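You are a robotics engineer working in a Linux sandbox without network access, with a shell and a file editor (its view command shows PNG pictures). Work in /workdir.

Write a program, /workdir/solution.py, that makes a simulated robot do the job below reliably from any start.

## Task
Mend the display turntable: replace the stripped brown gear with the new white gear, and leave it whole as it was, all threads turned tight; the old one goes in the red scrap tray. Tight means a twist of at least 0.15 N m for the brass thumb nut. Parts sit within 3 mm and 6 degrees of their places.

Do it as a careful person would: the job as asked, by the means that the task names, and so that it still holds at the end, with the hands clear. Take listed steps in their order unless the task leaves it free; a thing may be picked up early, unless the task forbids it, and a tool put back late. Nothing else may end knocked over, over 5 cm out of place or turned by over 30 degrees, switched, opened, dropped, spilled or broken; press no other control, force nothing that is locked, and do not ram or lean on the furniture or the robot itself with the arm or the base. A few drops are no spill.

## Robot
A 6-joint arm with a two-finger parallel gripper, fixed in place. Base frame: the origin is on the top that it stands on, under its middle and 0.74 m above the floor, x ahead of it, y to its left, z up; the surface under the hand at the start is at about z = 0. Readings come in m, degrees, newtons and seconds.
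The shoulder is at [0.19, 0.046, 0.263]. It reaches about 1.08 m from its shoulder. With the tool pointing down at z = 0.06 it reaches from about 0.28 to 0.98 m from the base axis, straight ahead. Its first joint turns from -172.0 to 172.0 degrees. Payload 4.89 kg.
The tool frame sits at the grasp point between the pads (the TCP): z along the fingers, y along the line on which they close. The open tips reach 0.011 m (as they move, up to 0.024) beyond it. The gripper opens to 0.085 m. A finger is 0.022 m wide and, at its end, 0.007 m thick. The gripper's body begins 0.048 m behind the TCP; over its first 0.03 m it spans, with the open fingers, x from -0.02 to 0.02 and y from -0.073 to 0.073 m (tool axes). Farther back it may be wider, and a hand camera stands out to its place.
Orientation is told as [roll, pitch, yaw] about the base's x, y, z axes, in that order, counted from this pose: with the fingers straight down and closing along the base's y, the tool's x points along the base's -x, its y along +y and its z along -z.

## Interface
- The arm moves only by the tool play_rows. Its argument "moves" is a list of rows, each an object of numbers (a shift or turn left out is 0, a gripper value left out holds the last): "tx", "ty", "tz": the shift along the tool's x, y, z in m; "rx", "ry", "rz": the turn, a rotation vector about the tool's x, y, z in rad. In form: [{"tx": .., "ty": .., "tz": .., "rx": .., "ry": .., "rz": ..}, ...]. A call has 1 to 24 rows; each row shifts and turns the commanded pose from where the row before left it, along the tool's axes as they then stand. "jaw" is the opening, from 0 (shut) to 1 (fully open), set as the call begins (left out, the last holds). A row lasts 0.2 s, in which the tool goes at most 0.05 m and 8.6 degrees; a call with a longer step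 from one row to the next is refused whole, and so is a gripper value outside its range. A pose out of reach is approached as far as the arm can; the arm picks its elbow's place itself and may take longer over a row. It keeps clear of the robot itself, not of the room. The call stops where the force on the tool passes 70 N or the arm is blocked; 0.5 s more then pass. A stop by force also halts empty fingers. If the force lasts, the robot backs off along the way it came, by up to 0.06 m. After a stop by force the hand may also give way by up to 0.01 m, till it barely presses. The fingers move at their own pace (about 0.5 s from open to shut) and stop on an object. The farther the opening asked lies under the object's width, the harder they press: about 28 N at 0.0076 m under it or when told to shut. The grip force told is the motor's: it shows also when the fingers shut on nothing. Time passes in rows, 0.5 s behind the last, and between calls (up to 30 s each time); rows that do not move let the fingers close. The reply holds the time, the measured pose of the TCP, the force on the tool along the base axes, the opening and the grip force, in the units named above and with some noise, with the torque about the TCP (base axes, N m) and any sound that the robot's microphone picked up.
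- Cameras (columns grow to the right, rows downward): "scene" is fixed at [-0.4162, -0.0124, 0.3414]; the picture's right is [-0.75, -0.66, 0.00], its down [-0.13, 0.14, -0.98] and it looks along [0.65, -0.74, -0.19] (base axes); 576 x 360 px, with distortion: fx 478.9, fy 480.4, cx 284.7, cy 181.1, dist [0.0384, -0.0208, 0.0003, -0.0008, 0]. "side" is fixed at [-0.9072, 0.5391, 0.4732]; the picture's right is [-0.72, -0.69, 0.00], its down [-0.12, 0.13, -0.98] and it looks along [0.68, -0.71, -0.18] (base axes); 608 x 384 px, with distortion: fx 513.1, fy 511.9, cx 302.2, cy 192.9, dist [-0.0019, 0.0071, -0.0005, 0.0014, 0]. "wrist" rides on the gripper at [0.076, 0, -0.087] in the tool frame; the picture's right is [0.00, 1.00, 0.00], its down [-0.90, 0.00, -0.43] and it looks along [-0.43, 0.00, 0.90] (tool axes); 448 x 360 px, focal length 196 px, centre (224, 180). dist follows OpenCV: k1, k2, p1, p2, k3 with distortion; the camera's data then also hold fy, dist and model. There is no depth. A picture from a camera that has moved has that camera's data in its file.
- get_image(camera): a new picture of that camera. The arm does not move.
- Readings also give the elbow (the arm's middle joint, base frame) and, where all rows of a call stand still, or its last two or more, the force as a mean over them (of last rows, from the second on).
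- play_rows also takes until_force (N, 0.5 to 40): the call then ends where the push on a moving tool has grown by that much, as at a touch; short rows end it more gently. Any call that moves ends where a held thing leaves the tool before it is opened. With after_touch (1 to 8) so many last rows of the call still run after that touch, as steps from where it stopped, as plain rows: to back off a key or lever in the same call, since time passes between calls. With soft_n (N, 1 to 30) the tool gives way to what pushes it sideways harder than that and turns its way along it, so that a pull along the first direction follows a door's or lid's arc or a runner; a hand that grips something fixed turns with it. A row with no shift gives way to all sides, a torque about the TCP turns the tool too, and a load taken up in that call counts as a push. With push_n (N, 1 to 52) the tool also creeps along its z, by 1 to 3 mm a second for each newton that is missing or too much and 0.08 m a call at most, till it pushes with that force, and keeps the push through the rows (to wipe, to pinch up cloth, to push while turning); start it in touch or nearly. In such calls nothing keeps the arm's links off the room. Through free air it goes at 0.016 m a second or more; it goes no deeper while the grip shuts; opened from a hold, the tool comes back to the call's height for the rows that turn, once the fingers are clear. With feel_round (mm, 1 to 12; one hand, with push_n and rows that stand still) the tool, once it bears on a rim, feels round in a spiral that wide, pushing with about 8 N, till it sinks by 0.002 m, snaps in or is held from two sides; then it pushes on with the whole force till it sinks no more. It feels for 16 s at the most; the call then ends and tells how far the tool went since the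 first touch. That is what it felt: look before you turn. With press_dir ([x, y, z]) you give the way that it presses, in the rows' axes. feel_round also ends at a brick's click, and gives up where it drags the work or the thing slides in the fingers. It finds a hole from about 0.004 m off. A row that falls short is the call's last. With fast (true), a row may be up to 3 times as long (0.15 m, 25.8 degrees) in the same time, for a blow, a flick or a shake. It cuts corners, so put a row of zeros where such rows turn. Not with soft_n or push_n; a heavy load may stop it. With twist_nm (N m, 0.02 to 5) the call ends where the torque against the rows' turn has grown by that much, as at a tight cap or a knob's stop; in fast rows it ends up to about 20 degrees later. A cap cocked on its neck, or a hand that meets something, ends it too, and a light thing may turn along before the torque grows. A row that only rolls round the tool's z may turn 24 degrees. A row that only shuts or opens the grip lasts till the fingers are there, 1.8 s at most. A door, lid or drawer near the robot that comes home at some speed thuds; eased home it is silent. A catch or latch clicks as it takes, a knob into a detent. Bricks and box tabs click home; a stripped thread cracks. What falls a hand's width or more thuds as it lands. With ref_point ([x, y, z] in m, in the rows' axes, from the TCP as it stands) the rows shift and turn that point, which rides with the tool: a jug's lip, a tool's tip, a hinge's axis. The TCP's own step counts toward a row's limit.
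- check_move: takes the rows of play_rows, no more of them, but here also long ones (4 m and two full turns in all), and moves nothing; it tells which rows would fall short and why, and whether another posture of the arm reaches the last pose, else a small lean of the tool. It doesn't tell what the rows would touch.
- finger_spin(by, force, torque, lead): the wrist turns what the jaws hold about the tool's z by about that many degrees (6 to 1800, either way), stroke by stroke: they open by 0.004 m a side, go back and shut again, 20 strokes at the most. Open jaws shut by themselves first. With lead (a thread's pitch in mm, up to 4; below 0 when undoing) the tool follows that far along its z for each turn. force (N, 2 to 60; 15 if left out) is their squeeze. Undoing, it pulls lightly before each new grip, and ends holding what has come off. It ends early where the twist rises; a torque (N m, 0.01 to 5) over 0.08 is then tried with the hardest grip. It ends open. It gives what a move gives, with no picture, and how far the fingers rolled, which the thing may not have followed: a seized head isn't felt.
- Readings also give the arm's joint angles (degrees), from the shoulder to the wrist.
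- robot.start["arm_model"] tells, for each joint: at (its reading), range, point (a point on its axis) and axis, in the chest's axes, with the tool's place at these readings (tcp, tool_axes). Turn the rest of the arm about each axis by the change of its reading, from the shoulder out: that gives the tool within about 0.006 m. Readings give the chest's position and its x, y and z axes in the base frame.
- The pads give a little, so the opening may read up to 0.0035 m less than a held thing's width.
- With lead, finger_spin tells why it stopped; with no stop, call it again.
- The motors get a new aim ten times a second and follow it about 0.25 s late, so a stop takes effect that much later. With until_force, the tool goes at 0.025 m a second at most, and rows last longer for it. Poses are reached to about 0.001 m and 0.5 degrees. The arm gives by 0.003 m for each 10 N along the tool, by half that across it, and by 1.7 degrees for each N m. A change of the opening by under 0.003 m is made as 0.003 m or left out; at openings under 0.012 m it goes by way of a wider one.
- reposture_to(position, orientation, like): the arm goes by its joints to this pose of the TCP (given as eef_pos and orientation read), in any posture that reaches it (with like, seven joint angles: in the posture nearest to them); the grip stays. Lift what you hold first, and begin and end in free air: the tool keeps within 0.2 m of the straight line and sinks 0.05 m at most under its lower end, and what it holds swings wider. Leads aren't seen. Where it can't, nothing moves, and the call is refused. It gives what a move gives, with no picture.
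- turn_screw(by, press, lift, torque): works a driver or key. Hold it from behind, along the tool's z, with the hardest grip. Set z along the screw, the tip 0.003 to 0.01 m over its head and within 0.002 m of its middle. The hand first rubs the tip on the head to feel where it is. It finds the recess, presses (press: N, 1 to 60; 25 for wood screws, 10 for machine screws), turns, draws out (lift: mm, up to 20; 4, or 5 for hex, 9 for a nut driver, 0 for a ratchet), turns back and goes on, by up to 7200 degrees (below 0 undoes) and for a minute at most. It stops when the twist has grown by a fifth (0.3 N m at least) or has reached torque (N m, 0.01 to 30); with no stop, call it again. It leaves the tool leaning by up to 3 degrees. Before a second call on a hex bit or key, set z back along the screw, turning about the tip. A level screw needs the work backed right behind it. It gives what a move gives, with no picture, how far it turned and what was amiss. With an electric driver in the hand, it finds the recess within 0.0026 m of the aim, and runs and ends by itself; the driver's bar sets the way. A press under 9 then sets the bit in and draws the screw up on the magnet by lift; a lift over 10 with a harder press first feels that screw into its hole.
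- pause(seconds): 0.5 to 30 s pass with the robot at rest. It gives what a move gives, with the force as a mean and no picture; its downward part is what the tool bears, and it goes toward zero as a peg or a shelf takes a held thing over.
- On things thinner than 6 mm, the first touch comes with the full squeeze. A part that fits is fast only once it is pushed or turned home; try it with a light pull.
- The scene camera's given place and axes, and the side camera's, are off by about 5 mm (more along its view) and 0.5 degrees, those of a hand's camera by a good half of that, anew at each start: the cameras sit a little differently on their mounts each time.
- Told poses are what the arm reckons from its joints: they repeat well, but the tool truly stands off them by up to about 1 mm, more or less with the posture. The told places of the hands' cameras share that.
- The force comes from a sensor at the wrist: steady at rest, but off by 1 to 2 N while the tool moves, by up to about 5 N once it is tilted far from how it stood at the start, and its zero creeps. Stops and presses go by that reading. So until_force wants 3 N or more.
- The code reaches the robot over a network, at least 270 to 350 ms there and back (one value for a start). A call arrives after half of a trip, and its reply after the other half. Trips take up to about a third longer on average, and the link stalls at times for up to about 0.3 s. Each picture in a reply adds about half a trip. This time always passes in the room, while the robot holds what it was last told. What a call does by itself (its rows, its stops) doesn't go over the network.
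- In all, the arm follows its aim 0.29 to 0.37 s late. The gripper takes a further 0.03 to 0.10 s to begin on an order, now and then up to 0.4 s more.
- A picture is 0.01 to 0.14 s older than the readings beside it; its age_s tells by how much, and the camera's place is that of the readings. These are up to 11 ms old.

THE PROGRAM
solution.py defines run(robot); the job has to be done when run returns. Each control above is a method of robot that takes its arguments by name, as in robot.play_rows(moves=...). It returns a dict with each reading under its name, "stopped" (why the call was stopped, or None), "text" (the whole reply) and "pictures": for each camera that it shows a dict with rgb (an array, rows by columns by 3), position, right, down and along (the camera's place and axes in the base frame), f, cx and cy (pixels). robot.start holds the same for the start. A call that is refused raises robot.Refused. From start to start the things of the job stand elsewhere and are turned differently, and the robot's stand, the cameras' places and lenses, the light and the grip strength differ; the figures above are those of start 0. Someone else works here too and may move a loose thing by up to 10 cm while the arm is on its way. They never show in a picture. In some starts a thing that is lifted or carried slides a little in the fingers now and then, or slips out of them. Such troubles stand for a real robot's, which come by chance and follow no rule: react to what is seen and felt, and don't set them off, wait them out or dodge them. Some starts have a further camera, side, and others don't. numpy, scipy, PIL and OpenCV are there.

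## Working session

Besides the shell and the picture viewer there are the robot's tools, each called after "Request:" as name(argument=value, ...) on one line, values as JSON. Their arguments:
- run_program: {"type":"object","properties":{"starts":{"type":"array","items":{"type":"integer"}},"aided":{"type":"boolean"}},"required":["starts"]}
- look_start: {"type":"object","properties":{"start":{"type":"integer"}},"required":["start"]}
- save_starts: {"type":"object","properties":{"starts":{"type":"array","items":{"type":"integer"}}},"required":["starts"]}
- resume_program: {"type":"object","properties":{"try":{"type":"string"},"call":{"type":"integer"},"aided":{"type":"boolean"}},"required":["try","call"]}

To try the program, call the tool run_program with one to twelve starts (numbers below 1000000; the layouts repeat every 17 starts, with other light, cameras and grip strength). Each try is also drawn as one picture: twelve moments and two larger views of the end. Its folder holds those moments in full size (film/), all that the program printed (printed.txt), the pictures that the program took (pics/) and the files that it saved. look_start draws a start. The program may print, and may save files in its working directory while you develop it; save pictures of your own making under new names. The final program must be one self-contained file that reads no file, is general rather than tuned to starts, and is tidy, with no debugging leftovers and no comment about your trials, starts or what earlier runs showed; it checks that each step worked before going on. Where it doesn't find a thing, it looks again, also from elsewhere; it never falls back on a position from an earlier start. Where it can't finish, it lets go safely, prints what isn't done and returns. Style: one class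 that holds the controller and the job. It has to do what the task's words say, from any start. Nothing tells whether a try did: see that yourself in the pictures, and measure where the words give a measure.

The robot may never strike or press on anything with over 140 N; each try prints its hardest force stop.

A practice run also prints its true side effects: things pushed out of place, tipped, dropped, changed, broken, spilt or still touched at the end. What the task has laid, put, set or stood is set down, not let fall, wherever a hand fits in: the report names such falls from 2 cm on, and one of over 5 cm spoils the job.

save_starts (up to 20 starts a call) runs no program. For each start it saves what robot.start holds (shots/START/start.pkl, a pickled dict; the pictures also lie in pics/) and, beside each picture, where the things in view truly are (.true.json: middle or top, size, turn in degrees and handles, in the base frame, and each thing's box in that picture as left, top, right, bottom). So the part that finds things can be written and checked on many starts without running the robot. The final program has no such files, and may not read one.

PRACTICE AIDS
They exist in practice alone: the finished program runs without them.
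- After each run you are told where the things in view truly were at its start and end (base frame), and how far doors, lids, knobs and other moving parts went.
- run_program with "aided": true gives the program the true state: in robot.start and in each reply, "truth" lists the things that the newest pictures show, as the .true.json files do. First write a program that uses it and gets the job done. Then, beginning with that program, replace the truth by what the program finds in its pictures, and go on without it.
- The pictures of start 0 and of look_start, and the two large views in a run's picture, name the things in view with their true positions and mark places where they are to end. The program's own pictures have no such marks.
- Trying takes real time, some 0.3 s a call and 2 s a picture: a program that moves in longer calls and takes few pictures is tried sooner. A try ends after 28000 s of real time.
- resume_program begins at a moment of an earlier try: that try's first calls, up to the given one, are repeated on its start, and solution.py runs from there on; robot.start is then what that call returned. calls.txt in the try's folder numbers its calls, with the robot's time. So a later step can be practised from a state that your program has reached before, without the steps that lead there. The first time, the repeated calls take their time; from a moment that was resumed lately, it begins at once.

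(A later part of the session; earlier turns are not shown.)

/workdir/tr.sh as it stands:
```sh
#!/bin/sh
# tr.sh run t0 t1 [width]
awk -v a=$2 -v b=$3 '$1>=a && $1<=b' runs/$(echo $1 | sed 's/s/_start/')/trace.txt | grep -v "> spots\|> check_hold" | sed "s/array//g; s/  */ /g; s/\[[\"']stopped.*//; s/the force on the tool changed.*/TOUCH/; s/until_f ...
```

Request:
run_program(starts=[53,54,55,56,57,58,59,60,61,62,63,64])

```text
start 53: the program ran to its end; ended at 1346 s after 602 calls; force stops 0; side effects: none; picture: runs/026_start53/film.png
truly, at the start (base frame, m): turntable base middle [0.294, -0.69, 0.054], turned -49.0 degrees; large blue gear middle [0.283, -0.677, 0.053], turned -49.0 degrees; new white gear middle [0.303, -0.389, 0.014], turned -37.0 degrees; red gear bridge middle [0.294, -0.69, 0.061], turned -49.0 degrees; turntable platter middle [0.283, -0.677, 0.087], turned -49.0 degrees; brass thumb nut middle [0.245, -0.634, 0.066], turned -49.0 degrees; brass thumb nut middle [0.342, -0.745, 0.066], turned -49.0 degrees; white spindle cap middle [0.283, -0.677, 0.106], turned -49.0 degrees; stripped brown gear middle [0.317, -0.715, 0.039], turned -49.0 degrees; red scrap tray top [0.343, -0.909, 0.004], turned -100.0 degrees; blue spares tray middle [0.331, -0.381, 0.006], turned -122.0 degrees; turntable leaflet middle [0.535, -0.662, 0.133], turned -90.0 degrees
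truly, at the end (base frame, m): turntable base middle [0.292, -0.688, 0.054], turned -49.0 degrees; large blue gear middle [0.282, -0.675, 0.053], turned -49.0 degrees; new white gear middle [0.315, -0.713, 0.039], turned -32.0 degrees; red gear bridge middle [0.292, -0.687, 0.061], turned -49.0 degrees; turntable platter middle [0.282, -0.675, 0.087], turned -49.0 degrees; brass thumb nut middle [0.341, -0.744, 0.066], turned -53.0 degrees; brass thumb nut middle [0.244, -0.632, 0.066], turned -64.0 degrees; white spindle cap middle [0.282, -0.675, 0.106], turned -48.0 degrees; stripped brown gear middle [0.338, -0.881, 0.014], turned 10.0 degrees; red scrap tray top [0.343, -0.909, 0.004], turned -100.0 degrees; red scrap tray middle [0.343, -0.909, 0.011], turned -100.0 degrees; turntable leaflet middle [0.535, -0.662, 0.133], turned -90.0 degrees; yellow duster middle [0.243, -1.176, 0.016], its own corners [[0.288, -1.143, 0.001], [0.353, -1.23, 0.001], [0.149, -1.136, 0.005], [0.131, -1.103, 0.011]], 24% lying open
The far nut bears a twist of 0.25 N m.
The near nut bears a twist of 0.28 N m.
t=1258 put_on cap Trouble: the fingers missed the cap.
[cap q0.16 z1 tilt0 true[]] The turntable is mended.
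finished t=1346

start 54: the program ran to its end; ended at 1310 s after 586 calls; force stops 0; side effects: none; picture: runs/026_start54/film.png
truly, at the start (base frame, m): turntable base middle [0.164, -0.613, 0.054], turned -104.0 degrees; large blue gear middle [0.167, -0.597, 0.053], turned -104.0 degrees; new white gear middle [0.292, -0.392, 0.014], turned -102.0 degrees; red gear bridge middle [0.164, -0.613, 0.061], turned -104.0 degrees; turntable platter middle [0.167, -0.597, 0.087], turned -104.0 degrees; brass thumb nut middle [0.181, -0.541, 0.066], turned -104.0 degrees; brass thumb nut middle [0.146, -0.685, 0.066], turned -104.0 degrees; white spindle cap middle [0.167, -0.597, 0.106], turned -104.0 degrees; stripped brown gear middle [0.157, -0.647, 0.039], turned -104.0 degrees; red scrap tray top [0.271, -0.904, 0.004], turned -103.0 degrees; blue spares tray middle [0.307, -0.372, 0.006], turned -83.0 degrees; turntable leaflet middle [0.531, -0.638, 0.133], turned -101.0 degrees
truly, at the end (base frame, m): turntable base middle [0.165, -0.612, 0.054], turned -104.0 degrees; large blue gear middle [0.169, -0.596, 0.053], turned -104.0 degrees; new white gear middle [0.157, -0.645, 0.039], turned 119.0 degrees; red gear bridge middle [0.165, -0.612, 0.061], turned -104.0 degrees; turntable platter middle [0.168, -0.596, 0.087], turned -104.0 degrees; brass thumb nut middle [0.147, -0.684, 0.066], turned -115.0 degrees; brass thumb nut middle [0.182, -0.54, 0.066], turned -112.0 degrees; white spindle cap middle [0.169, -0.596, 0.106], turned -104.0 degrees; stripped brown gear middle [0.27, -0.889, 0.014], turned 5.0 degrees; red scrap tray top [0.271, -0.904, 0.004], turned -103.0 degrees; red scrap tray middle [0.271, -0.904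, 0.011], turned -103.0 degrees; turntable leaflet middle [0.531, -0.638, 0.133], turned -101.0 degrees; yellow duster middle [0.243, -1.176, 0.016], its own corners [[0.289, -1.143, 0.001], [0.353, -1.229, 0.001], [0.149, -1.136, 0.005], [0.131, -1.103, 0.011]], 24% lying open
The far nut bears a twist of 0.23 N m.
The near nut bears a twist of 0.22 N m.
The turntable is mended.
finished t=1310

start 55: the program ran to its end; ended at 1302 s after 569 calls; force stops 0; side effects: none; picture: runs/026_start55/film.png
truly, at the start (base frame, m): turntable base middle [0.659, 0.209, 0.054], turned -2.0 degrees; large blue gear middle [0.643, 0.209, 0.053], turned -2.0 degrees; new white gear middle [0.35, 0.331, 0.014], turned -92.0 degrees; red gear bridge middle [0.659, 0.209, 0.061], turned -2.0 degrees; turntable platter middle [0.643, 0.209, 0.087], turned -2.0 degrees; brass thumb nut middle [0.585, 0.211, 0.066], turned -2.0 degrees; brass thumb nut middle [0.733, 0.206, 0.066], turned -2.0 degrees; white spindle cap middle [0.643, 0.209, 0.106], turned -2.0 degrees; stripped brown gear middle [0.694, 0.209, 0.039], turned -2.0 degrees; red scrap tray top [0.868, 0.306, 0.004], turned 10.0 degrees; blue spares tray middle [0.375, 0.309, 0.006], turned 7.0 degrees; blue t-shirt middle [0.042, 0.287, 0.046], its own corners (two of the hem, then the upper outer ends) [[0.015, 0.293, 0.046], [0.054, 0.195, 0.001], [0.017, 0.272, 0.001], [0.158, 0.353, 0.001]], the middle of its top edge [0.073, 0.277, 0.008], 12% lying open; turntable leaflet middle [0.599, 0.52, 0.133], turned 6.0 degrees
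truly, at the end (base frame, m): turntable base middle [0.652, 0.209, 0.054], turned -3.0 degrees; large blue gear middle [0.636, 0.21, 0.053], turned -4.0 degrees; new white gear middle [0.687, 0.207, 0.039], turned -86.0 degrees; red gear bridge middle [0.651, 0.209, 0.061], turned -3.0 degrees; turntable platter middle [0.636, 0.21, 0.087], turned -2.0 degrees; brass thumb nut middle [0.578, 0.213, 0.066], turned -2.0 degrees; brass thumb nut middle [0.726, 0.205, 0.066], turned -13.0 degrees; white spindle cap middle [0.636, 0.21, 0.106], turned -3.0 degrees; stripped brown gear middle [0.866, 0.307, 0.014], turned 98.0 degrees; red scrap tray top [0.868, 0.306, 0.004], turned 10.0 degrees; red scrap tray middle [0.868, 0.306, 0.011], turned 10.0 degrees; turntable leaflet middle [0.599, 0.52, 0.133], turned 6.0 degrees; yellow duster middle [1.126, 0.243, 0.016], its own corners [[1.093, 0.288, 0.001], [1.18, 0.353, 0.001], [1.086, 0.149, 0.005], [1.053, 0.131, 0.011]], 24% lying open
The far nut bears a twist of 0.24 N m.
The near nut bears a twist of 0.25 N m.
The turntable is mended.
finished t=1302

start 56: the program ran to its end; ended at 1401 s after 647 calls; force stops 0; side effects: none; picture: runs/026_start56/film.png
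truly, at the start (base frame, m): turntable base middle [0.282, -0.468, 0.054], turned -146.0 degrees; large blue gear middle [0.295, -0.459, 0.053], turned -146.0 degrees; new white gear middle [0.316, -0.191, 0.014], turned -60.0 degrees; red gear bridge middle [0.282, -0.468, 0.061], turned -146.0 degrees; turntable platter middle [0.295, -0.459, 0.087], turned -146.0 degrees; brass thumb nut middle [0.343, -0.426, 0.066], turned -146.0 degrees; brass thumb nut middle [0.221, -0.51, 0.066], turned -146.0 degrees; white spindle cap middle [0.295, -0.459, 0.106], turned -146.0 degrees; stripped brown gear middle [0.254, -0.489, 0.039], turned -146.0 degrees; red scrap tray top [0.31, -0.703, 0.004], turned -80.0 degrees; blue spares tray middle [0.358, -0.213, 0.006], turned -66.0 degrees; blue t-shirt middle [0.287, 0.058, 0.046], its own corners (two of the hem, then the upper outer ends) [[0.293, 0.085, 0.046], [0.195, 0.046, 0.001], [0.272, 0.084, 0.001], [0.353, -0.057, 0.001]], the middle of its top edge [0.277, 0.027, 0.008], 12% lying open
truly, at the end (base frame, m): turntable base middle [0.282, -0.467, 0.054], turned -145.0 degrees; large blue gear middle [0.295, -0.458, 0.053], turned -145.0 degrees; new white gear middle [0.254, -0.487, 0.039], turned 177.0 degrees; red gear bridge middle [0.283, -0.466, 0.061], turned -145.0 degrees; turntable platter middle [0.296, -0.458, 0.087], turned -146.0 degrees; brass thumb nut middle [0.343, -0.424, 0.066], turned -168.0 degrees; brass thumb nut middle [0.222, -0.51, 0.066], turned -146.0 degrees; white spindle cap middle [0.296, -0.458, 0.106], turned -145.0 degrees; stripped brown gear middle [0.309, -0.703, 0.014], turned 24.0 degrees; red scrap tray top [0.31, -0.703, 0.004], turned -80.0 degrees; red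 scrap tray middle [0.31, -0.703, 0.011], turned -80.0 degrees; turntable leaflet middle [0.534, -0.534, 0.133], turned -88.0 degrees; yellow duster middle [0.243, -1.026, 0.016], its own corners [[0.289, -0.993, 0.001], [0.353, -1.079, 0.001], [0.149, -0.986, 0.005], [0.131, -0.953, 0.011]], 24% lying open
t=84 take_off platter Trouble: the platter slipped out of the fingers.
[platter q0.22 z78 tilt0 true[]] The far nut bears a twist of 0.28 N m.
The near nut bears a twist of 0.24 N m.
The turntable is mended.
finished t=1401

start 57: the program ran to its end; ended at 874 s after 419 calls; force stops 1, the hardest at 70 N; side effects: none; picture: runs/026_start57/film.png
truly, at the start (base frame, m): turntable base middle [0.245, -0.533, 0.054], turned -117.0 degrees; large blue gear middle [0.252, -0.519, 0.053], turned -117.0 degrees; new white gear middle [0.296, -0.178, 0.014], turned -167.0 degrees; red gear bridge middle [0.245, -0.533, 0.061], turned -117.0 degrees; turntable platter middle [0.252, -0.519, 0.087], turned -117.0 degrees; brass thumb nut middle [0.279, -0.468, 0.066], turned -117.0 degrees; brass thumb nut middle [0.211, -0.599, 0.066], turned -117.0 degrees; white spindle cap middle [0.252, -0.519, 0.106], turned -117.0 degrees; red scrap tray top [0.293, -0.746, 0.004], turned -89.0 degrees; blue spares tray middle [0.304, -0.217, 0.006], turned -109.0 degrees; turntable leaflet middle [0.533, -0.53, 0.133], turned -81.0 degrees
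truly, at the end (base frame, m): turntable base middle [0.245, -0.531, 0.054], turned -117.0 degrees; large blue gear middle [0.253, -0.517, 0.053], turned -117.0 degrees; new white gear middle [0.296, -0.178, 0.014], turned -167.0 degrees; red gear bridge middle [0.062, -0.722, 0.015], turned -29.0 degrees; turntable platter middle [0.095, -0.687, 0.009], turned -117.0 degrees; brass thumb nut middle [0.036, -0.566, 0.007], turned -116.0 degrees; brass thumb nut middle [0.17, -0.326, 0.007], turned -108.0 degrees; white spindle cap middle [0.065, -0.507, 0.009], turned -118.0 degrees; stripped brown gear middle [0.231, -0.563, 0.039], turned -117.0 degrees; red scrap tray top [0.293, -0.746, 0.004], turned -89.0 degrees; red scrap tray middle [0.293, -0.746, 0.011], turned -89.0 degrees; yellow duster middle [0.243, -1.026, 0.016], its own corners [[0.289, -0.993, 0.001], [0.353, -1.079, 0.001], [0.149, -0.986, 0.005], [0.131, -0.953, 0.011]], 24% lying open
t=610 take_off bridge Trouble: the bridge slipped out of the fingers.
[bridge q0.09 z4 tilt0 true[]] [bridge q0.09 z4 tilt0 true[]] t=721 take_off bridge Trouble: the fingers missed the bridge.
[bridge q0.12 z4 tilt0 true[]] t=771 take_off bridge Trouble: the fingers met something over the bridge.
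[bridge q0.12 z4 tilt0 true[]] t=818 take_off bridge Trouble: the fingers met something over the bridge.
[bridge q0.12 z4 tilt0 true[]] t=865 take_off bridge Trouble: the fingers met something over the bridge.
Not done: take the bridge off; take the brown gear off; put the white gear on; put the bridge on; put the far nut on; put the near nut on; put the platter on; put the cap on; see that the brown gear is in the scrap tray.
finished t=874

start 58: the program ran to its end; ended at 1339 s after 586 calls; force stops 0; side effects: none; picture: runs/026_start58/film.png
truly, at the start (base frame, m): turntable base middle [0.193, -0.59, 0.054], turned -68.0 degrees; large blue gear middle [0.187, -0.575, 0.053], turned -68.0 degrees; new white gear middle [0.339, -0.389, 0.014], turned 113.0 degrees; red gear bridge middle [0.193, -0.59, 0.061], turned -68.0 degrees; turntable platter middle [0.187, -0.575, 0.087], turned -68.0 degrees; brass thumb nut middle [0.165, -0.521, 0.066], turned -68.0 degrees; brass thumb nut middle [0.22, -0.658, 0.066], turned -68.0 degrees; white spindle cap middle [0.187, -0.575, 0.106], turned -68.0 degrees; red scrap tray top [0.355, -0.934, 0.004], turned -127.0 degrees; blue spares tray middle [0.328, -0.371, 0.006], turned -52.0 degrees; turntable leaflet middle [0.535, -0.607, 0.133], turned -91.0 degrees
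truly, at the end (base frame, m): turntable base middle [0.191, -0.586, 0.054], turned -68.0 degrees; large blue gear middle [0.185, -0.571, 0.053], turned -69.0 degrees; new white gear middle [0.204, -0.618, 0.039], turned 10.0 degrees; red gear bridge middle [0.191, -0.585, 0.061], turned -68.0 degrees; turntable platter middle [0.185, -0.571, 0.087], turned -68.0 degrees; brass thumb nut middle [0.163, -0.517, 0.066], turned -132.0 degrees; brass thumb nut middle [0.219, -0.655, 0.066], turned -84.0 degrees; white spindle cap middle [0.185, -0.571, 0.106], turned -68.0 degrees; stripped brown gear middle [0.351, -0.91, 0.014], turned -35.0 degrees; red scrap tray top [0.355, -0.934, 0.004], turned -127.0 degrees; red scrap tray middle [0.355, -0.934, 0.011], turned -127.0 degrees; turntable leaflet middle [0.535, -0.607, 0.133], turned -91.0 degrees; yellow duster middle [0.243, -1.176, 0.016], its own corners [[0.289, -1.143, 0.001], [0.353, -1.229, 0.001], [0.149, -1.136, 0.005], [0.131, -1.103, 0.011]], 24% lying open
The far nut bears a twist of 0.28 N m.
The near nut bears a twist of 0.29 N m.
The turntable is mended.
finished t=1339

start 59: the program ran to its end; ended at 1318 s after 588 calls; force stops 0; side effects: none; picture: runs/026_start59/film.png
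truly, at the start (base frame, m): turntable base middle [0.334, -0.703, 0.054], turned -71.0 degrees; large blue gear middle [0.329, -0.688, 0.053], turned -71.0 degrees; new white gear middle [0.324, -0.362, 0.014], turned -75.0 degrees; red gear bridge middle [0.334, -0.703, 0.061], turned -71.0 degrees; turntable platter middle [0.329, -0.688, 0.087], turned -71.0 degrees; brass thumb nut middle [0.31, -0.633, 0.066], turned -71.0 degrees; brass thumb nut middle [0.359, -0.773, 0.066], turned -71.0 degrees; white spindle cap middle [0.329, -0.688, 0.106], turned -71.0 degrees; stripped brown gear middle [0.347, -0.735, 0.039], turned -71.0 degrees; red scrap tray top [0.277, -0.928, 0.004], turned -102.0 degrees
truly, at the end (base frame, m): turntable base middle [0.334, -0.7, 0.054], turned -71.0 degrees; large blue gear middle [0.329, -0.685, 0.053], turned -72.0 degrees; new white gear middle [0.345, -0.732, 0.039], turned -28.0 degrees; red gear bridge middle [0.334, -0.699, 0.061], turned -71.0 degrees; turntable platter middle [0.328, -0.684, 0.087], turned -71.0 degrees; brass thumb nut middle [0.309, -0.63, 0.066], turned -85.0 degrees; brass thumb nut middle [0.358, -0.769, 0.066], turned -79.0 degrees; white spindle cap middle [0.328, -0.684, 0.106], turned -70.0 degrees; stripped brown gear middle [0.275, -0.902, 0.014], turned 5.0 degrees; red scrap tray top [0.277, -0.928, 0.004], turned -102.0 degrees; red scrap tray middle [0.277, -0.928, 0.011], turned -102.0 degrees; turntable leaflet middle [0.559, -0.583, 0.133], turned -93.0 degrees; yellow duster middle [0.243, -1.176, 0.016], its own corners [[0.289, -1.143, 0.001], [0.353, -1.229, 0.001], [0.149, -1.136, 0.005], [0.131, -1.103, 0.011]], 24% lying open
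The far nut bears a twist of 0.22 N m.
The near nut bears a twist of 0.25 N m.
t=1242 put_on cap Trouble: the fingers missed the cap.
[cap q0.23 z2 tilt0 true[]] The turntable is mended.
finished t=1318

start 60: the program ran to its end; ended at 1316 s after 596 calls; force stops 0; side effects: none; picture: runs/026_start60/film.png
truly, at the start (base frame, m): turntable base middle [0.257, -0.559, 0.054], turned -76.0 degrees; large blue gear middle [0.253, -0.543, 0.053], turned -76.0 degrees; new white gear middle [0.302, -0.275, 0.014], turned -86.0 degrees; red gear bridge middle [0.257, -0.559, 0.061], turned -76.0 degrees; turntable platter middle [0.253, -0.543, 0.087], turned -76.0 degrees; brass thumb nut middle [0.239, -0.487, 0.066], turned -76.0 degrees; brass thumb nut middle [0.275, -0.631, 0.066], turned -76.0 degrees; white spindle cap middle [0.253, -0.543, 0.106], turned -76.0 degrees; stripped brown gear middle [0.267, -0.592, 0.039], turned -76.0 degrees; red scrap tray top [0.319, -0.791, 0.004], turned -98.0 degrees
truly, at the end (base frame, m): turntable base middle [0.253, -0.559, 0.054], turned -76.0 degrees; large blue gear middle [0.249, -0.544, 0.053], turned -77.0 degrees; new white gear middle [0.261, -0.593, 0.039], turned -74.0 degrees; red gear bridge middle [0.252, -0.559, 0.061], turned -76.0 degrees; turntable platter middle [0.249, -0.544, 0.087], turned -76.0 degrees; brass thumb nut middle [0.235, -0.487, 0.066], turned -85.0 degrees; brass thumb nut middle [0.27, -0.631, 0.066], turned -103.0 degrees; white spindle cap middle [0.249, -0.544, 0.106], turned -76.0 degrees; stripped brown gear middle [0.317, -0.791, 0.014], turned -5.0 degrees; red scrap tray top [0.319, -0.791, 0.004], turned -98.0 degrees; red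 scrap tray middle [0.319, -0.791, 0.011], turned -98.0 degrees; turntable leaflet middle [0.538, -0.522, 0.133], turned -100.0 degrees; yellow duster middle [0.243, -1.026, 0.016], its own corners [[0.289, -0.993, 0.001], [0.353, -1.079, 0.001], [0.149, -0.986, 0.005], [0.131, -0.953, 0.011]], 24% lying open
The far nut bears a twist of 0.34 N m.
The near nut bears a twist of 0.23 N m.
The turntable is mended.
finished t=1316

start 61: the program ran to its end; ended at 1263 s after 576 calls; force stops 0; side effects: none; picture: runs/026_start61/film.png
truly, at the start (base frame, m): turntable base middle [0.15, -0.575, 0.054], turned -69.0 degrees; large blue gear middle [0.145, -0.56, 0.053], turned -69.0 degrees; new white gear middle [0.295, -0.365, 0.014], turned 95.0 degrees; red gear bridge middle [0.15, -0.575, 0.061], turned -69.0 degrees; turntable platter middle [0.145, -0.56, 0.087], turned -69.0 degrees; brass thumb nut middle [0.124, -0.506, 0.066], turned -69.0 degrees; brass thumb nut middle [0.177, -0.644, 0.066], turned -69.0 degrees; white spindle cap middle [0.145, -0.56, 0.106], turned -69.0 degrees; stripped brown gear middle [0.164, -0.607, 0.039], turned -69.0 degrees; red scrap tray top [0.338, -0.857, 0.004], turned -118.0 degrees; blue spares tray middle [0.268, -0.349, 0.006], turned -81.0 degrees; blue t-shirt middle [0.287, -0.092, 0.046], its own corners (two of the hem, then the upper outer ends) [[0.293, -0.065, 0.046], [0.195, -0.104, 0.001], [0.272, -0.066, 0.001], [0.353, -0.207, 0.001]], the middle of its top edge [0.277, -0.123, 0.008], 12% lying open; turntable leaflet middle [0.557, -0.596, 0.133], turned -86.0 degrees
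truly, at the end (base frame, m): turntable base middle [0.151, -0.573, 0.054], turned -69.0 degrees; large blue gear middle [0.146, -0.558, 0.053], turned -69.0 degrees; new white gear middle [0.164, -0.605, 0.039], turned 169.0 degrees; red gear bridge middle [0.152, -0.572, 0.061], turned -69.0 degrees; turntable platter middle [0.145, -0.558, 0.087], turned -69.0 degrees; brass thumb nut middle [0.125, -0.504, 0.066], turned -95.0 degrees; brass thumb nut middle [0.178, -0.642, 0.066], turned -83.0 degrees; white spindle cap middle [0.146, -0.558, 0.106], turned -69.0 degrees; stripped brown gear middle [0.338, -0.856, 0.014], turned -96.0 degrees; red scrap tray top [0.338, -0.857, 0.004], turned -118.0 degrees; red scrap tray middle [0.338, -0.857, 0.011], turned -118.0 degrees; turntable leaflet middle [0.557, -0.596, 0.133], turned -86.0 degrees; yellow duster middle [0.243, -1.176, 0.016], its own corners [[0.289, -1.143, 0.001], [0.353, -1.229, 0.001], [0.149, -1.136, 0.005], [0.131, -1.103, 0.011]], 24% lying open
The far nut bears a twist of 0.25 N m.
The near nut bears a twist of 0.27 N m.
The turntable is mended.
finished t=1262

start 62: the program ran to its end; ended at 1440 s after 655 calls; force stops 0; side effects: none; picture: runs/026_start62/film.png
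truly, at the start (base frame, m): turntable base middle [0.308, -0.476, 0.054], turned -82.0 degrees; large blue gear middle [0.306, -0.46, 0.053], turned -82.0 degrees; new white gear middle [0.301, -0.21, 0.014], turned -56.0 degrees; red gear bridge middle [0.308, -0.476, 0.061], turned -82.0 degrees; turntable platter middle [0.306, -0.46, 0.087], turned -82.0 degrees; brass thumb nut middle [0.297, -0.403, 0.066], turned -82.0 degrees; brass thumb nut middle [0.318, -0.549, 0.066], turned -82.0 degrees; white spindle cap middle [0.306, -0.46, 0.106], turned -82.0 degrees; stripped brown gear middle [0.314, -0.51, 0.039], turned -82.0 degrees; red scrap tray top [0.278, -0.752, 0.004], turned -105.0 degrees; turntable leaflet middle [0.526, -0.457, 0.133], turned -88.0 degrees; blue spares tray middle [0.3, -0.188, 0.006], turned -113.0 degrees
truly, at the end (base frame, m): turntable base middle [0.305, -0.474, 0.054], turned -82.0 degrees; large blue gear middle [0.303, -0.458, 0.053], turned -81.0 degrees; new white gear middle [0.31, -0.508, 0.039], turned -25.0 degrees; red gear bridge middle [0.305, -0.473, 0.061], turned -82.0 degrees; turntable platter middle [0.303, -0.458, 0.087], turned -81.0 degrees; brass thumb nut middle [0.295, -0.401, 0.066], turned -93.0 degrees; brass thumb nut middle [0.316, -0.547, 0.066], turned -100.0 degrees; white spindle cap middle [0.303, -0.458, 0.106], turned -82.0 degrees; stripped brown gear middle [0.277, -0.751, 0.014], turned 7.0 degrees; red scrap tray top [0.278, -0.752, 0.004], turned -105.0 degrees; red scrap tray middle [0.278, -0.752, 0.011], turned -105.0 degrees; yellow duster middle [0.243, -1.026, 0.016], its own corners [[0.288, -0.993, 0.001], [0.353, -1.08, 0.001], [0.149, -0.986, 0.005], [0.131, -0.953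, 0.011]], 24% lying open; turntable leaflet middle [0.526, -0.457, 0.133], turned -88.0 degrees
t=645 put_on white gear Trouble: the fingers missed the white gear.
[white gear q0.36 z4 tilt0 true[]] [white gear q0.29 z0 tilt0 true[]] The far nut bears a twist of 0.24 N m.
The near nut bears a twist of 0.22 N m.
The turntable is mended.
finished t=1440

start 63: the program ran to its end; ended at 1275 s after 566 calls; force stops 0; side effects: none; picture: runs/026_start63/film.png
truly, at the start (base frame, m): turntable base middle [0.331, -0.676, 0.054], turned -61.0 degrees; large blue gear middle [0.323, -0.662, 0.053], turned -61.0 degrees; new white gear middle [0.298, -0.373, 0.014], turned -111.0 degrees; red gear bridge middle [0.331, -0.676, 0.061], turned -61.0 degrees; turntable platter middle [0.323, -0.662, 0.087], turned -61.0 degrees; brass thumb nut middle [0.295, -0.611, 0.066], turned -61.0 degrees; brass thumb nut middle [0.367, -0.741, 0.066], turned -61.0 degrees; white spindle cap middle [0.323, -0.662, 0.106], turned -61.0 degrees; stripped brown gear middle [0.349, -0.705, 0.039], turned -61.0 degrees; red scrap tray top [0.278, -0.921, 0.004], turned -91.0 degrees; blue spares tray middle [0.328, -0.384, 0.006], turned -64.0 degrees; blue t-shirt middle [0.287, -0.092, 0.046], its own corners (two of the hem, then the upper outer ends) [[0.293, -0.065, 0.046], [0.195, -0.104, 0.001], [0.272, -0.067, 0.001], [0.353, -0.208, 0.001]], the middle of its top edge [0.277, -0.123, 0.008], 12% lying open
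truly, at the end (base frame, m): turntable base middle [0.328, -0.674, 0.054], turned -61.0 degrees; large blue gear middle [0.321, -0.66, 0.053], turned -61.0 degrees; new white gear middle [0.345, -0.704, 0.039], turned -142.0 degrees; red gear bridge middle [0.328, -0.674, 0.061], turned -61.0 degrees; turntable platter middle [0.321, -0.661, 0.087], turned -61.0 degrees; brass thumb nut middle [0.364, -0.739, 0.066], turned -74.0 degrees; brass thumb nut middle [0.292, -0.61, 0.066], turned -76.0 degrees; white spindle cap middle [0.321, -0.66, 0.106], turned -61.0 degrees; stripped brown gear middle [0.276, -0.899, 0.014], turned -85.0 degrees; red scrap tray top [0.278, -0.921, 0.004], turned -91.0 degrees; red scrap tray middle [0.278, -0.921, 0.011], turned -91.0 degrees; turntable leaflet middle [0.571, -0.686, 0.133], turned -90.0 degrees; yellow duster middle [0.243, -1.176, 0.016], its own corners [[0.288, -1.143, 0.001], [0.353, -1.23, 0.001], [0.149, -1.136, 0.005], [0.131, -1.103, 0.011]], 24% lying open
The far nut bears a twist of 0.24 N m.
The near nut bears a twist of 0.24 N m.
The turntable is mended.
finished t=1275

start 64: the program ran to its end; ended at 1347 s after 581 calls; force stops 0; side effects: none; picture: runs/026_start64/film.png
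truly, at the start (base frame, m): turntable base middle [0.652, 0.206, 0.054], turned 42.0 degrees; large blue gear middle [0.64, 0.195, 0.053], turned 42.0 degrees; new white gear middle [0.351, 0.353, 0.014], turned 142.0 degrees; red gear bridge middle [0.652, 0.206, 0.061], turned 42.0 degrees; turntable platter middle [0.64, 0.195, 0.087], turned 42.0 degrees; brass thumb nut middle [0.597, 0.157, 0.066], turned 42.0 degrees; brass thumb nut middle [0.707, 0.255, 0.066], turned 42.0 degrees; white spindle cap middle [0.64, 0.195, 0.106], turned 42.0 degrees; stripped brown gear middle [0.677, 0.23, 0.039], turned 42.0 degrees; red scrap tray top [0.873, 0.302, 0.004], turned -12.0 degrees; turntable leaflet middle [0.544, 0.519, 0.133], turned 1.0 degrees; blue spares tray middle [0.342, 0.315, 0.006], turned 27.0 degrees; red scrap tray middle [0.873, 0.302, 0.011], turned -12.0 degrees
truly, at the end (base frame, m): turntable base middle [0.648, 0.207, 0.054], turned 41.0 degrees; large blue gear middle [0.636, 0.196, 0.053], turned 42.0 degrees; new white gear middle [0.674, 0.23, 0.039], turned -138.0 degrees; red gear bridge middle [0.649, 0.207, 0.061], turned 41.0 degrees; turntable platter middle [0.636, 0.197, 0.087], turned 42.0 degrees; brass thumb nut middle [0.592, 0.158, 0.066], turned 30.0 degrees; brass thumb nut middle [0.704, 0.256, 0.066], turned 14.0 degrees; white spindle cap middle [0.636, 0.197, 0.106], turned 41.0 degrees; stripped brown gear middle [0.871, 0.303, 0.014], turned 82.0 degrees; red scrap tray top [0.873, 0.302, 0.004], turned -12.0 degrees; red scrap tray middle [0.873, 0.302, 0.011], turned -12.0 degrees; yellow duster middle [1.126, 0.243, 0.016], its own corners [[1.093, 0.288, 0.001], [1.18, 0.353, 0.001], [1.086, 0.149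, 0.005], [1.053, 0.131, 0.011]], 24% lying open; turntable leaflet middle [0.544, 0.519, 0.133], turned 1.0 degrees
t=671 put_on bridge Trouble: the fingers missed the bridge.
[bridge q0.19 z-1 tilt0 true[]] The far nut bears a twist of 0.29 N m.
The near nut bears a twist of 0.22 N m.
The turntable is mended.
finished t=1346
```

```bash
cd /workdir; ./tr.sh 026s57 590 725 175 | grep -v "fit \|= \[(\|= \[\]\|> spots" | cut -c1-190
```

```text
 591.1 . 10 {} 0.2404 -0.5394 0.1552 | 0.0 -0.4 -117.2 F -1.3 0.0 0.6 Mz 0.01 op 0.0365 
 591.1 look #17 hover/take_off
 591.1 > grasp bridge [ 0.2404 -0.5391 0.075 ] -117.271
 593.7 . 1 {jaw: 0.591} 0.2403 -0.5394 0.1551 | 0.0 -0.3 -117.1 F -1.4 0.2 0.9 Mz 0.02 op 0.0504 
 597.5 . 13 {uf: 8} 0.2407 -0.5394 0.0955 | 0.1 0.2 -117.1 F -1.3 0.0 1.6 Mz 0.01 op 0.0504 
 599.7 . 6 {uf: 5} 0.2404 -0.5391 0.0749 | 0.1 0.2 -117.1 F -0.7 0.7 1.1 Mz 0.02 op 0.0504 
 601.9 . 1 {jaw: 0.0} 0.2404 -0.5391 0.075 | 0.1 0.2 -117.1 F -0.7 0.6 1.2 Mz 0.0 op 0.0381 
 605.4 . 12 {uf: 8} 0.2403 -0.5391 0.1085 | 0.1 0.2 -117.1 F -1.2 0.5 -1.0 Mz 0.0 op 0.0381 
 606.9 . 2 {} 0.2402 -0.5385 0.155 | 0.1 0.3 -117.1 F -0.3 -0.6 -1.3 Mz 0.0 op 0.0381 
 609.7 . 10 {} 0.0662 -0.7644 0.1543 | 0.1 0.1 -50.9 F -1.2 1.2 1.2 Mz 0.01 op 0.0 stopped in row 9: the held thing left the tool; the commande [heard: thud, stopped in row 9:
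 609.7 !!! the bridge slipped out of the fingers
 609.7 > clear_hand
 611.1 . 1 {jaw: 0.141} 0.0661 -0.7644 0.1541 | 0.0 0.1 -50.9 F -0.5 0.9 1.7 Mz 0.0 op 0.012 
 611.1 > retrieve bridge
 611.1 > trace bridge
 612.6 . 1 {jaw: 0.0} 0.0661 -0.7644 0.1541 | 0.0 0.1 -50.9 F -0.7 1.0 1.5 Mz 0.01 op 0.0 
 615.1 . 7 {} 0.0603 -0.7566 0.1997 | -0.1 -0.1 -100.0 F -1.0 0.2 0.4 Mz -0.01 op 0.0 
 615.1 look #18 leads/trace/retrieve
 617.9 . 1 {jaw: 1.0} 0.0602 -0.7565 0.1997 | -0.1 -0.1 -99.9 F -1.0 0.3 0.5 Mz 0.0 op 0.0851 
 621.4 . 12 {} 0.0585 -0.7253 0.1556 | -0.3 -0.1 -10.6 F -0.8 -0.3 1.4 Mz 0.02 op 0.0851 
 622.7 . 1 {} 0.0677 -0.7266 0.1557 | -0.3 0.0 -10.7 F -1.2 0.3 0.9 Mz 0.0 op 0.0851 
 622.7 look #19 views_round/trace/retrieve
 626.8 . 12 {} 0.0475 -0.7841 0.1553 | -0.1 0.2 -100.6 F -0.5 1.0 0.8 Mz 0.01 op 0.0851 
 626.8 look #20 views_round/trace/retrieve
 631.0 . 12 {} 0.0486 -0.7237 0.1552 | 0.1 -0.1 169.3 F -1.1 -0.7 -0.1 Mz 0.01 op 0.0851 
 631.0 look #21 views_round/trace/retrieve
 631.0 make_out bridge 1 [ 5.80e-02 -7.25e-01 0.00e+00 1.50e+02] (0.008, 0.006, (12,)) q 0.09 [ 0.0608 -0.7236 0.004 ] tilt 0 TRUE []
 631.0 = [[0.061, -0.724, 0.004], [[0.883, 0.469, 0.0], [-0.469, 0.883, 0.0], [0.0, 0.0, 1.0]]]
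 631.0 > seize bridge [ 0.0608 -0.7236 0.004 ] [[ 0.8829 0.4695 0. ]
 638.4 . 11 {} 0.0589 -0.7259 0.1552 | 0.2 0.0 -109.3 F -0.9 0.6 1.2 Mz 0.02 op 0.0851 
 641.7 . 11 {} 0.0701 -0.7275 0.1549 | 0.1 -0.1 -28.1 F -1.7 0.2 1.4 Mz 0.02 op 0.0851 
 641.7 > grasp bridge [ 0.0696 -0.7282 0.028 ] -28.0 [0. 0. 0.] 0.0382
 643.2 . 1 {jaw: 0.591} 0.0701 -0.7275 0.1549 | 0.1 -0.1 -28.1 F -1.8 0.1 1.0 Mz 0.02 op 0.0504 
 648.6 . 22 {uf: 8} 0.0697 -0.7283 0.0475 | 0.1 -0.1 -28.1 F -0.4 -0.1 0.7 Mz 0.02 op 0.0504 
 650.9 . 5 {uf: 5} 0.0697 -0.7284 0.0323 | 0.3 -0.1 -28.1 F -0.1 0.2 2.0 Mz 0.02 op 0.0504 stopped in row 5: TOUCH
 652.1 . 1 {} 0.0697 -0.7284 0.0334 | 0.1 -0.1 -28.1 F -0.1 0.7 0.9 Mz 0.01 op 0.0504 
 653.2 . 1 {jaw: 0.0} 0.069 -0.7284 0.0339 | 0.3 0.1 -28.1 F -0.7 -0.5 0.7 Mz 0.01 op 0.0376 stopped in row 1: the force on the tool passed its limit at [stops so far: 1, the 
 655.4 . 5 {uf: 10} 0.0692 -0.7284 0.0579 | 0.2 0.1 -28.1 F -0.6 0.3 0.6 Mz 0.01 op 0.0376 [stops so far: 1, the hardest at 70 N]
 655.4 = 0
 655.4 > free_spot bridge 0
 655.4 > parking_spot bridge 0 []
 655.4 = [[0.035, -0.805], -39.187]
 664.0 . 3 {} 0.0692 -0.7287 0.1547 | 0.1 0.0 -28.1 F -0.7 0.2 -0.2 Mz 0.0 op 0.0376 [stops so far: 1, the hardest at 70 N]
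 665.7 . 3 {} 0.0342 -0.8052 0.1549 | 0.3 0.2 -39.4 F -0.6 0.0 1.4 Mz 0.01 op 0.0376 [stops so far: 1, the hardest at 70 N]
 665.7 look #22 free_spot/park/put_away
 665.7 = [[0.035, -0.805], -39.187]
 667.7 . 1 {} 0.0344 -0.8051 0.155 | 0.2 0.2 -39.3 F -0.8 0.2 1.4 Mz 0.01 op 0.0376 [stops so far: 1, the hardest at 70 N]
 667.7 > lay_down [ 0.035 -0.805] -39.1871 [0. 0. 0.]
 669.4 . 3 {} 0.0429 -0.8118 0.0585 | -0.2 0.2 -39.3 F -0.9 -0.7 1.5 Mz 0.03 op 0.0376 [stops so far: 1, the hardest at 70 N]
 673.4 . 16 {uf: 4.0} 0.043 -0.8122 0.0219 | -0.2 0.1 -39.3 F -0.9 0.4 1.6 Mz 0.03 op 0.0381 stopped in row 16: TOUCH
 674.9 . 1 {jaw: 0.589} 0.043 -0.8122 0.0219 | -0.2 0.1 -39.3 F -0.8 0.2 1.2 Mz 0.03 op 0.0496 [stops so far: 1, the hardest at 70 N]
 676.4 . 2 {} 0.0429 -0.8122 0.0617 | -0.2 0.1 -39.3 F -0.1 0.0 0.3 Mz 0.0 op 0.0499 [stops so far: 1, the hardest at 70 N]
 676.4 > trace bridge
 678.1 . 1 {jaw: 0.0} 0.0425 -0.8118 0.0616 | -0.2 0.2 -39.3 F -0.2 0.2 0.7 Mz 0.01 op 0.0 [stops so far: 1, the hardest at 70 N]
 679.8 . 3 {} 0.0428 -0.8113 0.1552 | -0.2 0.1 -39.3 F -0.6 -0.1 0.2 Mz -0.01 op 0.0 [stops so far: 1, the hardest at 70 N]
 682.6 . 8 {} 0.0351 -0.8054 0.2001 | -0.1 -0.1 -101.2 F -0.4 -0.1 0.2 Mz 0.0 op 0.0 [stops so far: 1, the hardest at 70 N]
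 682.6 look #23 leads/trace/retrieve
 685.5 . 1 {jaw: 1.0} 0.035 -0.8054 0.1998 | -0.1 0.0 -101.2 F -0.4 -0.1 0.5 Mz 0.01 op 0.0851 [stops so far: 1, the hardest at 70 N]
 688.9 . 12 {} 0.0587 -0.7247 0.1545 | -0.3 0.1 -10.7 F -0.8 -0.3 0.2 Mz 0.02 op 0.0851 [stops so far: 1, the hardest at 70 N]
 690.2 . 1 {} 0.0682 -0.7259 0.1542 | -0.2 0.0 -10.7 F -0.9 0.4 0.7 Mz 0.02 op 0.0851 [stops so far: 1, the hardest at 70 N]
 690.2 look #24 views_round/trace/retrieve
 694.3 . 12 {} 0.0479 -0.7836 0.1551 | -0.1 0.1 -100.6 F -0.2 -0.1 0.5 Mz -0.01 op 0.0851 [stops so far: 1, the hardest at 70 N]
 694.3 look #25 views_round/trace/retrieve
 698.4 . 12 {} 0.0491 -0.7228 0.1546 | 0.1 -0.2 169.3 F -0.5 -0.3 0.9 Mz 0.01 op 0.0851 [stops so far: 1, the hardest at 70 N]
 698.4 look #26 views_round/trace/retrieve
 698.4 make_out bridge 1 [ 5.90e-02 -7.24e-01 0.00e+00 1.50e+02] (0.008, 0.006, (12,)) q 0.09 [ 0.0612 -0.723 0.004 ] tilt 0 TRUE []
 698.4 = [[0.061, -0.723, 0.004], [[0.883, 0.469, 0.0], [-0.469, 0.883, 0.0], [0.0, 0.0, 1.0]]]
 698.4 > seize bridge [ 0.0612 -0.723 0.004 ] [[ 0.8829 0.4695 0. ]
 705.5 . 11 {} 0.0599 -0.7251 0.1543 | 0.2 -0.1 -109.3 F -1.2 0.5 0.3 Mz 0.01 op 0.0851 [stops so far: 1, the hardest at 70 N]
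 708.8 . 11 {} 0.0706 -0.7278 0.1547 | 0.0 -0.2 -27.9 F -1.4 -0.3 0.9 Mz 0.01 op 0.0851 [stops so far: 1, the hardest at 70 N]
 708.8 > grasp bridge [ 0.0701 -0.7277 0.028 ] -28.0 [0. 0. 0.] 0.0382
 710.4 . 1 {jaw: 0.591} 0.0707 -0.7277 0.1547 | 0.0 -0.2 -27.9 F -1.5 -0.2 0.9 Mz 0.01 op 0.0504 [stops so far: 1, the hardest at 70 N]
 715.9 . 22 {uf: 8} 0.0705 -0.7277 0.0466 | 0.0 -0.2 -27.9 F -0.3 0.0 1.0 Mz 0.01 op 0.0504 [stops so far: 1, the hardest at 70 N]
 718.1 . 5 {uf: 5} 0.0703 -0.7282 0.0322 | 0.2 -0.2 -27.9 F 0.1 0.8 2.6 Mz 0.01 op 0.0504 stopped in row 5: TOUCH
 719.4 . 1 {} 0.0705 -0.7281 0.0335 | 0.0 -0.2 -27.9 F -0.3 0.3 1.0 Mz 0.0 op 0.0504 [stops so far: 1, the hardest at 70 N]
 721.2 . 1 {jaw: 0.0} 0.07 -0.7276 0.0361 | -0.1 0.1 -27.9 F -0.6 0.6 5.9 Mz -0.02 op 0.0 [stops so far: 1, the hardest at 70 N]
 721.2 !!! the fingers missed the bridge
 721.2 > clear_hand
 723.1 . 1 {jaw: 0.141} 0.07 -0.7275 0.0365 | 0.0 0.1 -27.9 F -1.0 0.1 2.1 Mz 0.0 op 0.012 [stops so far: 1, the hardest at 70 N]
```

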